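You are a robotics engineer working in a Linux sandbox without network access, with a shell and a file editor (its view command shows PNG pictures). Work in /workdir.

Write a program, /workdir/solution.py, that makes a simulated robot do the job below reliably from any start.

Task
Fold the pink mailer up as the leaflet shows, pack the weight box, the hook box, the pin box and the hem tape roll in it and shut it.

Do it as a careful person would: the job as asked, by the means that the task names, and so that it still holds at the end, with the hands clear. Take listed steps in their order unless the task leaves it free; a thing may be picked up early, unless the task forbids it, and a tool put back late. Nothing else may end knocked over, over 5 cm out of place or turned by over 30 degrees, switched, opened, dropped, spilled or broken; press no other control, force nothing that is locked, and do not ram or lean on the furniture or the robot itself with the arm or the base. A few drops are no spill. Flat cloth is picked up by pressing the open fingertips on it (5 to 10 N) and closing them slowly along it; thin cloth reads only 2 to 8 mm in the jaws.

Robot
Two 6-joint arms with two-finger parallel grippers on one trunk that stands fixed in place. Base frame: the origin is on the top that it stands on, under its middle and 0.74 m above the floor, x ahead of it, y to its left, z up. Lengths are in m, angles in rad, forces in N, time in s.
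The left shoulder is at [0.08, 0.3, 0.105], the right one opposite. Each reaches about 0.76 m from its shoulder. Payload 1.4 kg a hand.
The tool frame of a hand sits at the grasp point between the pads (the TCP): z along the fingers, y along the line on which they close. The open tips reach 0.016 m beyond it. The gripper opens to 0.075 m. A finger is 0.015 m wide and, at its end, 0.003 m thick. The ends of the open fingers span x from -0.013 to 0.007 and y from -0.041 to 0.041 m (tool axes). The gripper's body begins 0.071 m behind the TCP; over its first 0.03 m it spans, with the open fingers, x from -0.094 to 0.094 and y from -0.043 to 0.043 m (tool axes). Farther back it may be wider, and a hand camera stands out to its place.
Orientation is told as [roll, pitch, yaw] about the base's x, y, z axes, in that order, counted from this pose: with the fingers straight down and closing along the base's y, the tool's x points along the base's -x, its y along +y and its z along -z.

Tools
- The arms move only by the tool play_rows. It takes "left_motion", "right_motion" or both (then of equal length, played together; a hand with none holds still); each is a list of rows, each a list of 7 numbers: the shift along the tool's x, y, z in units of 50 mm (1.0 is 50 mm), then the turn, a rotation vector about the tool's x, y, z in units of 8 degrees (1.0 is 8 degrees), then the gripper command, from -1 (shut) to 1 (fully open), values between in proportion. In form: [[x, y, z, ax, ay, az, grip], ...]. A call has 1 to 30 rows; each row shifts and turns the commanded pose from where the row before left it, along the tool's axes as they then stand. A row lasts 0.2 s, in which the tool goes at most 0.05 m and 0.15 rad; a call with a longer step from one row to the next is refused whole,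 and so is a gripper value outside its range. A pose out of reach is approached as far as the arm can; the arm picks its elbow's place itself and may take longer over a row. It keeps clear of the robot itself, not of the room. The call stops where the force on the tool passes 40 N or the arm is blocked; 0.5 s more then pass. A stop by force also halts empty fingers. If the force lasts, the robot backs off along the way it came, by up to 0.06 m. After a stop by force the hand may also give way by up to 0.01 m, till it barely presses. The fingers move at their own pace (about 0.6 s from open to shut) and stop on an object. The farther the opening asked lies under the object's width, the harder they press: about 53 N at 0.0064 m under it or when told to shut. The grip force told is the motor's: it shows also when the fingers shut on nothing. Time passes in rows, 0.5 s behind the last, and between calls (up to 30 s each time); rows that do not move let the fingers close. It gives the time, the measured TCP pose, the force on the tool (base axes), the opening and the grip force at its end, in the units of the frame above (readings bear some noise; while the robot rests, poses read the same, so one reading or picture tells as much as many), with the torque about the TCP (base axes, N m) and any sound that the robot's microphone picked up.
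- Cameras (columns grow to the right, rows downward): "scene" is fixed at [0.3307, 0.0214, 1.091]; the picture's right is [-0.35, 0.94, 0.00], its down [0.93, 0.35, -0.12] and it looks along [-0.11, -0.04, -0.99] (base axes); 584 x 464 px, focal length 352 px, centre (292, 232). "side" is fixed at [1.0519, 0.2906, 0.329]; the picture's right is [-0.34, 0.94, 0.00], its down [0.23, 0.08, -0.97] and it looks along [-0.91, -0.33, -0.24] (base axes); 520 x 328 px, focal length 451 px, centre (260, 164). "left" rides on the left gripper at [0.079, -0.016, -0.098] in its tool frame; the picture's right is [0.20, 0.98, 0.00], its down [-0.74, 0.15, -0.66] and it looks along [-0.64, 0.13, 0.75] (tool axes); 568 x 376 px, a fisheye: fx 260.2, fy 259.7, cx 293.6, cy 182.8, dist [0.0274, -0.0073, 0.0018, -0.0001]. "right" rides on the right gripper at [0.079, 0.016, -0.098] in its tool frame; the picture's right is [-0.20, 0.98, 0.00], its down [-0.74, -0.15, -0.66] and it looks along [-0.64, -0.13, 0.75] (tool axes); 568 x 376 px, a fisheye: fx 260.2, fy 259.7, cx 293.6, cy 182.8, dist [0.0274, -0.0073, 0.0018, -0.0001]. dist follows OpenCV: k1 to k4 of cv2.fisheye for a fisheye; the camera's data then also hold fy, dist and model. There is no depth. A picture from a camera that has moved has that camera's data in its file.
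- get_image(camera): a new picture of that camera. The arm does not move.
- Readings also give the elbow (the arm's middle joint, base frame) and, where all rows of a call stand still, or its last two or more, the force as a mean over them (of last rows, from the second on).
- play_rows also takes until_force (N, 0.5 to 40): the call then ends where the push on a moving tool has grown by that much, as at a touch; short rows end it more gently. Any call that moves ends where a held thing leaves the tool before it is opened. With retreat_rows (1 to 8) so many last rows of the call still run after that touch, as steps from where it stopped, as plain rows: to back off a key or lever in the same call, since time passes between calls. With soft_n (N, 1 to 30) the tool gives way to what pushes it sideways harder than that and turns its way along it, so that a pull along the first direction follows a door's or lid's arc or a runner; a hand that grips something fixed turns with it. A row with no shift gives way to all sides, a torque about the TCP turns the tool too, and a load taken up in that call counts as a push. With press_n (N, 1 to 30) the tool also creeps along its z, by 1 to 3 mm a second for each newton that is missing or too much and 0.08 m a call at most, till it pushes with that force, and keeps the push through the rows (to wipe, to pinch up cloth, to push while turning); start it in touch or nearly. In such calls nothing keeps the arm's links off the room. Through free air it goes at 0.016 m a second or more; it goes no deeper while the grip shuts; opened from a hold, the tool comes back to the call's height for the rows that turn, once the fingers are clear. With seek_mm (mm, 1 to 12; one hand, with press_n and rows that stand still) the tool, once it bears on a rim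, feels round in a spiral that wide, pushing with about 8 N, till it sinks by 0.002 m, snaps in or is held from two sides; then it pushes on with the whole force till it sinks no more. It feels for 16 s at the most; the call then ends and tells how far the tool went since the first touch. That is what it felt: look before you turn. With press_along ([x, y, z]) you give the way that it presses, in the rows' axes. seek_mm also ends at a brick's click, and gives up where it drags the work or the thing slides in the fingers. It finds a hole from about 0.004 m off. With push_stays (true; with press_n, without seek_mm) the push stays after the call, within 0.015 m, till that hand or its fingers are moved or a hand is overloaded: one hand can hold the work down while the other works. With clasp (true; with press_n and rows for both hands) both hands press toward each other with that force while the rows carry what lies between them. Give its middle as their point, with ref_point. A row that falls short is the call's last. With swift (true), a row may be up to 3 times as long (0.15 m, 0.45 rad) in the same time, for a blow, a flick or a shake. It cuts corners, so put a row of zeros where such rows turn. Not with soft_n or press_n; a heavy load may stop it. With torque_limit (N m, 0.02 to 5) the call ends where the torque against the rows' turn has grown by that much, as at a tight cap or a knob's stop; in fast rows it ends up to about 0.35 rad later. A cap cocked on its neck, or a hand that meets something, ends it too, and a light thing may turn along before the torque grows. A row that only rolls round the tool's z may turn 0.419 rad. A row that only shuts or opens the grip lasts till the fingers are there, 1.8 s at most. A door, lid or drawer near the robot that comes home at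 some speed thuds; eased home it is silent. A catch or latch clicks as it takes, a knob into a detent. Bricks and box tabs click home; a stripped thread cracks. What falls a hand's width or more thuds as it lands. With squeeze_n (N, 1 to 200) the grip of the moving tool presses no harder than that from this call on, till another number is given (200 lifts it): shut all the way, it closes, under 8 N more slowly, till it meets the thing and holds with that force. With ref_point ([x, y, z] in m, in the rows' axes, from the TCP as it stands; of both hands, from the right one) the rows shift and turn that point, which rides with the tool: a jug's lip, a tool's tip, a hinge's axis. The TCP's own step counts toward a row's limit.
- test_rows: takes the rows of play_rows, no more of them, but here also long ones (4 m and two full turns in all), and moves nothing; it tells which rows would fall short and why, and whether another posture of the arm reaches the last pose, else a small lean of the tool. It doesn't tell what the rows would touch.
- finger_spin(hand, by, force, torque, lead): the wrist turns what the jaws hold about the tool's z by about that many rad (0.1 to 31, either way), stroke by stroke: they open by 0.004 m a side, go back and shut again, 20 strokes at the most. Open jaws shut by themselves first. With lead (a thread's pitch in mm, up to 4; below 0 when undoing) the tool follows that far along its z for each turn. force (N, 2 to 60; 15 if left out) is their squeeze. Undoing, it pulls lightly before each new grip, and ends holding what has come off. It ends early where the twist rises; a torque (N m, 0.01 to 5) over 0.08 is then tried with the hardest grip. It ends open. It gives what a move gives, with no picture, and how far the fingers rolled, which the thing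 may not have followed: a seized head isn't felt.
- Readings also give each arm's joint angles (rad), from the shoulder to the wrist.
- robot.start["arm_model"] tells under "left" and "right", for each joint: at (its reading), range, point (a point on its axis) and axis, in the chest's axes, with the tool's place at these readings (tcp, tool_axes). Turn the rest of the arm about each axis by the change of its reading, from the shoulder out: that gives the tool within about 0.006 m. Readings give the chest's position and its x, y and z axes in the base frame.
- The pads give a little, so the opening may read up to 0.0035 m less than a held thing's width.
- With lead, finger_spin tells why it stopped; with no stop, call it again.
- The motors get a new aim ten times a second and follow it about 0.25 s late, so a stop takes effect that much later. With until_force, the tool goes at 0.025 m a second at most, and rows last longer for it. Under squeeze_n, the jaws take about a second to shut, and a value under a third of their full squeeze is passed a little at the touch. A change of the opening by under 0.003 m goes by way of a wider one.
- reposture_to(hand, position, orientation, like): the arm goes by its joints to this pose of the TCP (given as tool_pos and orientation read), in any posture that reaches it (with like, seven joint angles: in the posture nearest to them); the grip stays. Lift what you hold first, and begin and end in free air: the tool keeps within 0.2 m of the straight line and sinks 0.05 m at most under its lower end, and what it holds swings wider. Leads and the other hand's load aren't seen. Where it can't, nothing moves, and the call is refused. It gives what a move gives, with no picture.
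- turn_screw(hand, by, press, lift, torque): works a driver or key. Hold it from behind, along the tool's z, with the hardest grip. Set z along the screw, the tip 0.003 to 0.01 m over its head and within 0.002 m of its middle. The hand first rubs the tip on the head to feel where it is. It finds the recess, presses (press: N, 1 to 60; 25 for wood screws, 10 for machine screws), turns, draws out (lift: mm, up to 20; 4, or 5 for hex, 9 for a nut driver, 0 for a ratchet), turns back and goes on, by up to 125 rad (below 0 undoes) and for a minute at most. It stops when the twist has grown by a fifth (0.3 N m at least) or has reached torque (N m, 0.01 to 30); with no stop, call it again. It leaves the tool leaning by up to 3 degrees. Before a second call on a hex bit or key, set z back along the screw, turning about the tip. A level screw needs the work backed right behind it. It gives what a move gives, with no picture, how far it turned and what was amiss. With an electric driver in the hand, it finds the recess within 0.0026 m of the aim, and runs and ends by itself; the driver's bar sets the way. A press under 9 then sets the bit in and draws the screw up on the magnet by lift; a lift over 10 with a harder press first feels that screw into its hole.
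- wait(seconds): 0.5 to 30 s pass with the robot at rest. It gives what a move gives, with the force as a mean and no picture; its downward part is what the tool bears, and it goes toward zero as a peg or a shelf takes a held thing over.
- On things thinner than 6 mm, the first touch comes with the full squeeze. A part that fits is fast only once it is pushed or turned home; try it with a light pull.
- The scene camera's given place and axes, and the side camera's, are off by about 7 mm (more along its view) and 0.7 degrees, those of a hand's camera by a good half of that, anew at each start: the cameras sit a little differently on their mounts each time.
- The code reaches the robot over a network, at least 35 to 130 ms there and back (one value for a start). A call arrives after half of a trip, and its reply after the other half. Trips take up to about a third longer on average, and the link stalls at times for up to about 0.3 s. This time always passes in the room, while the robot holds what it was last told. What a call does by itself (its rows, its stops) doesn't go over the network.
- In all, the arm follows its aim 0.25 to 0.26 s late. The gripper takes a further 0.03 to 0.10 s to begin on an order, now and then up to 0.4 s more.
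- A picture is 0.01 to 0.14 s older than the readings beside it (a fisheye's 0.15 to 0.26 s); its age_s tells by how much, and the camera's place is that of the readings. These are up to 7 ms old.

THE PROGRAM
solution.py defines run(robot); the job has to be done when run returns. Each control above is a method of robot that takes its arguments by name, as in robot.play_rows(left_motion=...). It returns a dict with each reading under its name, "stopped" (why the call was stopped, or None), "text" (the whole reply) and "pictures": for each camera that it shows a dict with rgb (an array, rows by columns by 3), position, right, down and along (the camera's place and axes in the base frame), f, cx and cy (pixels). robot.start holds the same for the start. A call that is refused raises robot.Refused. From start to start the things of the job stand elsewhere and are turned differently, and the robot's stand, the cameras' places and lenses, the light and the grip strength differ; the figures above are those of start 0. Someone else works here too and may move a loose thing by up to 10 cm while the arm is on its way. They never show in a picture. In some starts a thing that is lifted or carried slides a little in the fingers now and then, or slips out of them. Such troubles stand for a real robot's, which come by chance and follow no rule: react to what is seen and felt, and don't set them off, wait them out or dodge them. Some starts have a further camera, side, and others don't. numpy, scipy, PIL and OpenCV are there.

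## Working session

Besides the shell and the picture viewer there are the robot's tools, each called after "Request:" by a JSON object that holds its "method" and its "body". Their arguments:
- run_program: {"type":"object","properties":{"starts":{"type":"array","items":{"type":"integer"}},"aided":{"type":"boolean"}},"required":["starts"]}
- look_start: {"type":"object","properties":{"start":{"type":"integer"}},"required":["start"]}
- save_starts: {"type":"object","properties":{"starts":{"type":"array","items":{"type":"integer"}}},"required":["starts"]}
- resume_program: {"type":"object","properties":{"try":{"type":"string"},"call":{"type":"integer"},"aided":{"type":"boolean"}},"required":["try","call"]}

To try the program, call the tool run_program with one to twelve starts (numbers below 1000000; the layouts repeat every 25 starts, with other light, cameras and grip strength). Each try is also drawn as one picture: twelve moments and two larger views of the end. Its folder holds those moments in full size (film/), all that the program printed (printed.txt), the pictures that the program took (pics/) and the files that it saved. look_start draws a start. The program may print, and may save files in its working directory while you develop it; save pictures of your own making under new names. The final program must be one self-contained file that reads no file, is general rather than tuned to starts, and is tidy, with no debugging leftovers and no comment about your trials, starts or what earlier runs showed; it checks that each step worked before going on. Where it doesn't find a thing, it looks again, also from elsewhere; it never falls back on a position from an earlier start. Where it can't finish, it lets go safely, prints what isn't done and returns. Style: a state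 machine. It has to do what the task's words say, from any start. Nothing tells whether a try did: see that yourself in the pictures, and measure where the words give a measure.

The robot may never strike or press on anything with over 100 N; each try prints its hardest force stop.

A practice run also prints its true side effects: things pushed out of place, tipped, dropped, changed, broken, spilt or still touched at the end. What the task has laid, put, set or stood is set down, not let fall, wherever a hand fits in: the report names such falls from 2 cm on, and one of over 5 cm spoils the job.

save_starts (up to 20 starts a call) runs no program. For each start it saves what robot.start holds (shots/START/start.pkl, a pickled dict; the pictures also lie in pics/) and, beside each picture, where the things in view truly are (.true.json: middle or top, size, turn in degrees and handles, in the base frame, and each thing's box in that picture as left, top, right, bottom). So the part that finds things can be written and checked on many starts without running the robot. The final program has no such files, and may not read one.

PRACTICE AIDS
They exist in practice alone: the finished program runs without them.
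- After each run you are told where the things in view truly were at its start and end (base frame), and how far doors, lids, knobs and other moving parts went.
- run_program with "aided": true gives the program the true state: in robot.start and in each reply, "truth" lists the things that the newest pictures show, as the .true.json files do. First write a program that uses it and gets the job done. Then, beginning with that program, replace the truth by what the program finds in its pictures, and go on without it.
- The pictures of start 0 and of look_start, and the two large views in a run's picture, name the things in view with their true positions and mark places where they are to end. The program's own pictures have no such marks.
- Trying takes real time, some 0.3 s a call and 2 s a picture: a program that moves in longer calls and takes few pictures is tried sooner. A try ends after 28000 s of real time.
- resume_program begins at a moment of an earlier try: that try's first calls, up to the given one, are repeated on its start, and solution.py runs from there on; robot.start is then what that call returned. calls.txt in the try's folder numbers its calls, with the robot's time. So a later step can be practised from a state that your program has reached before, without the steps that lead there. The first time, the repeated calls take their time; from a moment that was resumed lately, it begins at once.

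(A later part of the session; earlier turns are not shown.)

```bash
cd /workdir/src; ls -la; wc -l *.py
```

```text
total 1080
drwxr-xr-x 2 agent agent   4096 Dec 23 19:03 .
drwxr-xr-x 9 agent agent   4096 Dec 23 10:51 ..
-rw-r--r-- 1 agent agent   2563 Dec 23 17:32 a_geometry.py
-rw-r--r-- 1 agent agent    832 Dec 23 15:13 ang.py
-rw-r--r-- 1 agent agent   7310 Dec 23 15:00 b_arm.py
-rw-r--r-- 1 agent agent   5681 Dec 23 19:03 c_mailer.py
-rw-r--r-- 1 agent agent 272086 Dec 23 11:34 calib.pkl
-rw-r--r-- 1 agent agent 615312 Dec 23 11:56 calib2.pkl
-rw-r--r-- 1 agent agent  11406 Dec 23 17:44 d_motion.py
-rw-r--r-- 1 agent agent  16491 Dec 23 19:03 d_sight.py
-rw-r--r-- 1 agent agent   1822 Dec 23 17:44 dev_job.py
-rw-r--r-- 1 agent agent   4140 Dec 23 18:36 dev_rig.py
-rw-r--r-- 1 agent agent   5926 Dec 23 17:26 e_plan.py
-rw-r--r-- 1 agent agent  14858 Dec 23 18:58 f_job.py
-rw-r--r-- 1 agent agent   2728 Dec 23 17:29 fake.py
-rw-r--r-- 1 agent agent  19910 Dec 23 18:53 g_job.py
-rw-r--r-- 1 agent agent    711 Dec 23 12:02 lg.py
-rw-r--r-- 1 agent agent   1183 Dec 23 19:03 lib.py
-rwxr-xr-x 1 agent agent    526 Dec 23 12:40 mk.sh
-rwxr-xr-x 1 agent agent    279 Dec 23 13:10 o.sh
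-rw-r--r-- 1 agent agent      0 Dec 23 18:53 out.txt
-rw-r--r-- 1 agent agent   1006 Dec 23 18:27 t.py
-rw-r--r-- 1 agent agent    520 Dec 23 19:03 t1.py
-rw-r--r-- 1 agent agent   1381 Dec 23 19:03 t2.py
-rw-r--r-- 1 agent agent   4593 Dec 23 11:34 v0.py
-rw-r--r-- 1 agent agent    693 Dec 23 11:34 v1.py
-rw-r--r-- 1 agent agent   1863 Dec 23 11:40 v2.py
-rw-r--r-- 1 agent agent   2034 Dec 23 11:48 v3.py
-rw-r--r-- 1 agent agent    219 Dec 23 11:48 v4.py
-rw-r--r-- 1 agent agent   1780 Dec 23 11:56 v5.py
-rw-r--r-- 1 agent agent   1879 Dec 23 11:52 x1.py
-rw-r--r-- 1 agent agent   1258 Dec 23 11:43 x2.py
-rw-r--r-- 1 agent agent   1330 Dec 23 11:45 x3.py
-rw-r--r-- 1 agent agent    609 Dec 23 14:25 x4.py
-rw-r--r-- 1 agent agent    241 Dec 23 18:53 x5.py
-rw-r--r-- 1 agent agent    165 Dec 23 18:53 x6.py
-rw-r--r-- 1 agent agent    153 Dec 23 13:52 x7.py
   102 a_geometry.py
    10 ang.py
   147 b_arm.py
   129 c_mailer.py
   237 d_motion.py
   278 d_sight.py
    29 dev_job.py
    64 dev_rig.py
   122 e_plan.py
   294 f_job.py
    39 fake.py
   385 g_job.py
     9 lg.py
    18 lib.py
    13 t.py
     7 t1.py
    18 t2.py
    70 v0.py
     9 v1.py
    29 v2.py
    36 v3.py
     4 v4.py
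    27 v5.py
    22 x1.py
    17 x2.py
    20 x3.py
    13 x4.py
     5 x5.py
     4 x6.py
     4 x7.py
  2161 total
```

```bash
cd /workdir/src; cat a_geometry.py b_arm.py c_mailer.py
```

```text
"""Fold the pink mailer, pack the four sewing notions into it and shut it.

Lengths are in millimetres and converted only where the robot is called.
"""
import cv2
import numpy as np
from scipy.spatial.transform import Rotation

SIDES = ('left', 'right')
OTHER = {'left': 'right', 'right': 'left'}
EX, EY, EZ = np.eye(3)
DOWN = np.diag([-1.0, 1.0, -1.0])


class Trouble(Exception):
    """A step could not be carried out."""


class Slipped(Trouble):
    """What a hand held has left it."""


# ---------------------------------------------------------------- geometry

def vec(*values):
    return np.array(values, float)


def unit(v):
    v = np.asarray(v, float)
    return v / np.linalg.norm(v)


def sind(degrees):
    return np.sin(np.radians(degrees))


def cosd(degrees):
    return np.cos(np.radians(degrees))


def wrap(degrees):
    return (degrees + 180) % 360 - 180


def turn(rotation_vector):
    return cv2.Rodrigues(np.asarray(rotation_vector, float))[0]


def turn_vector(matrix):
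    return Rotation.from_matrix(matrix).as_rotvec()


def about(axis, degrees):
    return turn(np.asarray(axis, float) * np.radians(degrees))


def about_axis(index, radians):
    """Rotations about the x, y or z axis for an array of angles."""
    radians = np.asarray(radians, float)
    i, j = (index + 1) % 3, (index + 2) % 3
    out = np.zeros(radians.shape + (3, 3))
    out[..., index, index] = 1
    out[..., i, i] = out[..., j, j] = np.cos(radians)
    out[..., j, i] = np.sin(radians)
    out[..., i, j] = -np.sin(radians)
    return out


def lean(heading, tilt, camera):
    """Tool axes with the fingers tilted from straight down toward a heading.

    Before the tilt, the hand's camera stands out toward the heading `camera`.
    """
    return about([sind(heading), -cosd(heading), 0], tilt) @ about(EZ, camera + 180) @ DOWN


class Frame:
    """A rigid placement: axes R and origin p."""

    def __init__(self, R=np.eye(3), p=(0, 0, 0)):
        self.R, self.p = np.array(R, float), np.array(p, float)

    @staticmethod
    def flat(x, y, yaw):
        return Frame(about(EZ, yaw), (x, y, 0))

    @property
    def yaw(self):
        return np.degrees(np.arctan2(self.R[1, 0], self.R[0, 0]))

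    def __call__(self, points):
        return np.asarray(points, float) @ self.R.T + self.p

    def __matmul__(self, other):
        return Frame(self.R @ other.R, self(other.p))

    def inverse(self):
        return Frame(self.R.T, -self.R.T @ self.p)

    def local(self, points):
        return (np.asarray(points, float) - self.p) @ self.R


# ---------------------------------------------------------------- the arms
# Joints: heading, shoulder, elbow, wrist pitch, wrist yaw, roll.

BASE = {'left': vec(60, 300, 0), 'right': vec(60, -300, 0)}
MIRROR = {'left': -1, 'right': 1}
SHOULDER = vec(20, 0, 105)
UPPER_ARM = 264.0
FOREARM = vec(-60, 0, 245)
WRIST = 74.0
HAND = vec(44, 0, 166)
LOW = vec(-2.1, -1.53, 0.04, -1.535, -1.535, -2.059)
HIGH = vec(2.1, 2.05, 3.05, 1.535, 1.535, 2.059)
STIFFNESS = vec(80, 80, 80, 10, 10, 10) * 1000
DRAG = np.radians([0.22, 0.5, 0.5, 0.4, 0.38, 0.4])
FULL_GAP = 75.0
TIP = vec(-1, 0, 16)
POST_RADIUS = 32.0
FEET = [(Frame(p=base), vec(-42, -99, 0), vec(42, 99, 57)) for base in BASE.values()]


def link_frames(side, joints):
    """Axes and origins of turret, upper arm, forearm, wrist and tool."""
    q = np.atleast_2d(joints)
    turret = about_axis(2, q[:, 0])
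    upper, fore, wrist = (turret @ about_axis(1, q[:, 1:k].sum(1)) for k in (2, 3, 4))
    tool = wrist @ about_axis(0, q[:, 4]) @ about_axis(2, q[:, 5])
    shoulder = BASE[side] + turret @ SHOULDER
    elbow = shoulder + upper[:, :, 2] * UPPER_ARM
    pitch = elbow + fore @ FOREARM
    tcp = pitch + wrist[:, :, 2] * WRIST + tool @ HAND
    return [(turret, shoulder), (upper, shoulder), (fore, elbow), (wrist, pitch), (tool, tcp)]


def tool_frame(side, joints):
    R, p = link_frames(side, joints)[-1]
    return Frame(R[0], p[0])


def joint_axes(side, joints):
    """For each posture, the direction of each joint's axis and a point on it, and the fingertips' place."""
    _, (upper, shoulder), (_, elbow), (wrist, pitch), (tool, tcp) = link_frames(side, joints)
    centre, level = pitch + wrist[:, :, 2] * WRIST, upper[:, :, 1]
    return (np.stack([0 * level + EZ, level, level, level, wrist[:, :, 0], tool[:, :, 2]], 1),
            np.stack([0 * level + BASE[side], shoulder, elbow, pitch, centre, centre], 1), tcp + tool @ TIP)


def tip_motion(side, joints):
    """For each posture, how the fingertips move with each joint (6 by 3)."""
    axes, places, tips = joint_axes(side, joints)
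    return np.cross(axes, tips[:, None] - places)


def straining(side, joints, push):
    """The joints to ask for so that the soft arm, held at these, pushes with a force."""
    return joints + np.reshape(tip_motion(side, joints) @ push / STIFFNESS, np.shape(joints))


def wrist_reach(joints):
    """How far out from the arm's foot the wrist's centre is."""
    q = np.cumsum(np.atleast_2d(joints)[:, 1:4], 1)
    return (SHOULDER[0] + UPPER_ARM * np.sin(q[:, 0]) + FOREARM[2] * np.sin(q[:, 1]) + FOREARM[0] * np.cos(q[:, 1])
            + WRIST * np.sin(q[:, 2]))


def solve_joints(side, R, p):
    """Joints for tool poses, and how far (rad) each posture is inside the limits."""
    R, p = np.reshape(R, (-1, 3, 3)), np.reshape(p, (-1, 3))
    centre = p - R @ HAND - BASE[side]
    heading = np.arctan2(centre[:, 1], centre[:, 0])
    local = about_axis(2, -heading) @ R
    pitch = np.arctan2(local[:, 0, 2], local[:, 2, 2])
    pitch = (pitch + 1) % (2 * np.pi) - 1
    yaw = -np.arcsin(np.clip(local[:, 1, 2], -1, 1))
    rest = about_axis(0, -yaw) @ about_axis(1, -pitch) @ local
    roll = np.arctan2(rest[:, 1, 0], rest[:, 0, 0])
    out = np.hypot(centre[:, 0], centre[:, 1]) - WRIST * np.sin(pitch) - SHOULDER[0]
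    up = centre[:, 2] - WRIST * np.cos(pitch) - SHOULDER[2]
    fore = np.linalg.norm(FOREARM)
    cosine = (out ** 2 + up ** 2 - UPPER_ARM ** 2 - fore ** 2) / (2 * UPPER_ARM * fore)
    bend = np.arccos(np.clip(cosine, -1, 1))
    shoulder = np.arctan2(out, up) - np.arctan2(fore * np.sin(bend), UPPER_ARM + fore * np.cos(bend))
    elbow = bend + np.arctan2(-FOREARM[0], FOREARM[2])
    q = np.column_stack([heading, shoulder, elbow, pitch - shoulder - elbow, yaw, roll])
    room = np.minimum(q - LOW, HIGH - q).min(1)
    return q, np.min([room, 2 * (0.97 - cosine), (np.hypot(centre[:, 0], centre[:, 1]) - 70) / 200], 0)


def finger_balls():
    balls = []
    for z, thick, back in ((13, 4, -8), (7, 5, -12), (0, 6, -19), (-8, 7, -27), (-17, 10, -36),
                           (-28, 14, -47), (-41, 19, -60), (-56, 26, -82)):
        r = thick / 2
        count = int(np.ceil((7 - back - thick) / max(1.3 * thick, 9))) + 1
        balls += [(x, r, z, r) for x in np.linspace(back + r, 7 - r, count)]
    return np.array(balls + [(-86, 9, -65, 9), (-86, 20, -65, 9), (-1, 20, -65, 8)], float)


FINGER = finger_balls()
PALM = np.array([(x, y, -83, 14) for x in (-81, -56, -31, -7) for y in (-30, 0, 30)]
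                + [(-44, 0, -115, 31), (-44, 0, -148, 32), (-82, 0, -108, 17)], float)
CAMERA = np.array([(x, 0.12 * x + 5, -118, 8) for x in (-2, 14, 30, 46, 62)] + [(86, 17, -110, 19)], float)
LINKS = [np.array(balls, float) for balls in (
    [(-20, 0, -80, 40), (-15, 0, -40, 40), (0, 18, 0, 38), (0, -18, 0, 38)],
    [(0, 0, z, 36) for z in (45, 90, 135, 180, 222)] + [(0, 16, 264, 38), (0, -16, 264, 38)],
    [(-40, 0, 25, 40)] + [(-60, 0, z, 33) for z in (60, 105, 150, 195)] + [(-60, 12, 245, 35), (-60, -12, 245, 35)],
    [(-20, 0, 35, 34), (-45, 0, 74, 35), (-5, 0, 70, 33)])]
FINGER_COUNT = 2 * len(FINGER)
HAND_COUNT = FINGER_COUNT + len(PALM) + len(CAMERA)
RADII = np.concatenate([part[:, 3] for part in [FINGER, FINGER, PALM, CAMERA] + LINKS])
MARGINS = np.concatenate([0.17 * (TIP[2] - FINGER[:, 2])] * 2 + [np.full(len(RADII) - FINGER_COUNT, 15.0)])
MOVING = np.r_[0:HAND_COUNT, HAND_COUNT + len(LINKS[0]):len(RADII)]
BEHIND_HAND = MOVING[HAND_COUNT:]
OUTER = np.flatnonzero(np.r_[np.tile(np.isin(FINGER[:, 2], (13, -17, -41, -56)), 2), np.ones(len(RADII) - FINGER_COUNT)])


def hand_balls(side, gaps):
    """Centres, in the tool's frame, of the balls that stand for a hand, for each finger gap."""
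    finger = FINGER[:, :3] + np.reshape(gaps, (-1, 1, 1)) / 2 * EY
    fixed = np.vstack([PALM[:, :3], CAMERA[:, :3] * [1, MIRROR[side], 1]])
    return np.concatenate([finger, finger * [1, -1, 1], np.broadcast_to(fixed, (len(finger),) + fixed.shape)], 1)


def arm_balls(side, joints, gaps):
    """Centres of the balls that stand for an arm, for each posture."""
    frames = link_frames(side, joints)
    parts = [hand_balls(side, gaps)] + [link[:, :3] for link in LINKS]
    return np.concatenate([part @ R.transpose(0, 2, 1) + p[:, None]
                           for part, (R, p) in zip(parts, frames[-1:] + frames[:-1])], 1)


def ball_gaps(a, a_radii, b, b_radii):
    """The least gap between two sets of balls, for each posture."""
    square = (a ** 2).sum(-1)[..., :, None] + (b ** 2).sum(-1)[..., None, :] - 2 * a @ np.swapaxes(b, -1, -2)
    return (np.sqrt(np.maximum(square, 0)) - a_radii[:, None] - b_radii).min((-1, -2))


def robot_gaps(balls, other_balls=None):
    """The least gap to the camera post, the arm's own turret and the other arm's postures."""
    balls, radii = balls[:, OUTER], RADII[OUTER]
    post = (np.hypot(balls[..., 0], balls[..., 1]) - radii - POST_RADIUS).min(-1)
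    hand, turret = OUTER < HAND_COUNT, (OUTER >= HAND_COUNT) & (OUTER < HAND_COUNT + len(LINKS[0]) + len(LINKS[1]))
    gaps = np.minimum(post, ball_gaps(balls[:, hand], radii[hand], balls[:, turret], radii[turret]))
    for other in () if other_balls is None else other_balls:
        gaps = np.minimum(gaps, ball_gaps(balls, radii, other[OUTER], radii))
    return gaps


# ---------------------------------------------------------------- the mailer
# Its frame: the origin under the floor's middle, x along the front wall, y toward the lid.

CARD = 3.0
WALL_HEIGHT = 68.0
HALF_LENGTH, HALF_WIDTH = 98.0, 64.0
EAR_HINGE, WING_HINGE = 95.0, 87.0
TOP_HINGE, INNER_HINGE, FLAP_END = 163.5, 170.5, 233.0
LID_HINGE, TUCK_HINGE = 129.3, 254.0
END = {'left': -1, 'right': 1}


class Panel:
    """A piece of card: its outline on the flat blank and the crease that carries it."""

    def __init__(self, outline, parent=None, hinge=(0, 0), outward=(1, 0)):
        self.outline = np.column_stack([np.array(outline, float), np.full(len(outline), CARD / 2)])
        self.rim = np.vstack([np.linspace(a, b, int(np.linalg.norm(b - a) / 30) + 1, endpoint=False)
                              for a, b in zip(self.outline, np.roll(self.outline, -1, 0))])
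        self.parent = parent
        self.hinge = vec(*hinge, CARD / 2)
        self.outward = vec(*outward, 0)
        self.axis = np.cross(self.outward, EZ)
        self.low, self.high = self.outline.min(0) - EZ * CARD / 2, self.outline.max(0) + EZ * CARD / 2


def rectangle(x0, x1, y0, y1):
    return [(x0, y0), (x1, y0), (x1, y1), (x0, y1)]


def symmetric(half):
    return half + [(-x, y) for x, y in reversed(half)]


def cut_blank():
    panels = {
        'floor': Panel(rectangle(-HALF_LENGTH, HALF_LENGTH, -HALF_WIDTH, HALF_WIDTH)),
        'front wall': Panel(symmetric([(EAR_HINGE, -HALF_WIDTH), (EAR_HINGE, -128.5), (10.5, -128.5), (8.5, -122),
                                       (3.5, -118.5)]), 'floor', (0, -HALF_WIDTH), (0, -1)),
        'back wall': Panel(rectangle(-EAR_HINGE, EAR_HINGE, HALF_WIDTH, LID_HINGE),
                           'floor', (0, HALF_WIDTH), (0, 1)),
        'lid': Panel(rectangle(-WING_HINGE, WING_HINGE, LID_HINGE, TUCK_HINGE),
                     'back wall', (0, LID_HINGE), (0, 1)),
        'tuck flap': Panel(symmetric([(80, TUCK_HINGE), (80, 288), (77, 300), (69, 309), (57, 312)]),
                           'lid', (0, TUCK_HINGE), (0, 1)),
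    }
    ear = [(EAR_HINGE, 67.5), (152, 67.5), (152, 111), (128, 126), (EAR_HINGE, 127)]
    wing = [(WING_HINGE, 131), (97, 135), (107, 142), (118, 154), (137, 186), (137, 228), (WING_HINGE, 247)]
    for side, s in END.items():
        def add(name, outline, parent, hinge):
            panels[f'{side} {name}'] = Panel([(s * x, y) for x, y in outline], parent, (s * hinge, 0), (s, 0))
        add('front ear', [(x, -y) for x, y in ear], 'front wall', EAR_HINGE)
        add('back ear', ear, 'back wall', EAR_HINGE)
        add('outer wall', rectangle(HALF_LENGTH, TOP_HINGE, -66, 66), 'floor', HALF_LENGTH)
        add('wall top', rectangle(TOP_HINGE, INNER_HINGE, -62, 62), f'{side} outer wall', TOP_HINGE)
        add('inner wall', rectangle(INNER_HINGE, FLAP_END, -61.5, 61.5), f'{side} wall top', INNER_HINGE)
        add('lid wing', wing, 'lid', WING_HINGE)
    return panels


PANELS = cut_blank()
CREASES = list(PANELS)[1:]


def spring_back(peak):
    """The angle at which a crease comes to rest after a fold as far as `peak`."""
    return 0.55 * max(0.0, peak - 12)


def crease_torque(name, angle):
    """What it takes (N mm) to fold a crease this far for the first time."""
    panel = PANELS[name]
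    pinched = 50 * max(0, angle - 134) if name in ('front wall', 'back wall') else 0
    return 1.3 * np.ptp(panel.outline @ panel.axis) * np.radians(angle - spring_back(angle)) + pinched


class Mailer:
    """Where the mailer lies and how far (degrees) each crease is folded."""

    def __init__(self, frame, angles=None):
        self.frame = frame
        self.angles = {**dict.fromkeys(CREASES, 0.0), **(angles or {})}

    @staticmethod
    def of(values):
        return Mailer(Frame.flat(*values[:3]), dict(zip(CREASES, values[3:])))

    @property
    def values(self):
        return np.r_[self.frame.p[:2], self.frame.yaw, [self.angles[name] for name in CREASES]]

    def folded(self, angles):
        return Mailer(self.frame, {**self.angles, **angles})

    def panel_frames(self):
        """For each panel, the placement that takes its flat outline to where it is."""
        frames = {'floor': self.frame}
        for name in CREASES:
            panel = PANELS[name]
            R = about(panel.axis, self.angles[name])
            frames[name] = frames[panel.parent] @ Frame(R, panel.hinge - R @ panel.hinge)
        return frames

    def moved(self, frame):
        return Mailer(frame, self.angles)

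    def rim_points(self):
        return np.vstack([frame(PANELS[name].rim) for name, frame in self.panel_frames().items()])

    def blocks(self, without=()):
        return [(frame, PANELS[name].low, PANELS[name].high)
                for name, frame in self.panel_frames().items() if name not in without]

    def halo(self, names, margin):
        frames = self.panel_frames()
        return [(frames[name], PANELS[name].low - margin, PANELS[name].high + margin) for name in names]


def block_gaps(balls, radii, blocks):
    """The least gap between balls and blocks (placement, low corner, high corner); below zero where they overlap."""
    points = np.ascontiguousarray(balls.reshape(-1, 3).T, np.float32)
    gaps = np.full(points.shape[1], np.inf, np.float32)
    for frame, low, high in blocks:
        middle, half = (high + low) / 2 + frame.p @ frame.R, (high - low) / 2
        beyond = np.abs(np.float32(frame.R.T) @ points - np.float32(middle)[:, None]) - np.float32(half)[:, None]
        gaps = np.minimum(gaps, np.sqrt((np.maximum(beyond, 0) ** 2).sum(0)) + np.minimum(beyond.max(0), 0))
    return (gaps.reshape(balls.shape[:-1]) - radii).min(-1)
```

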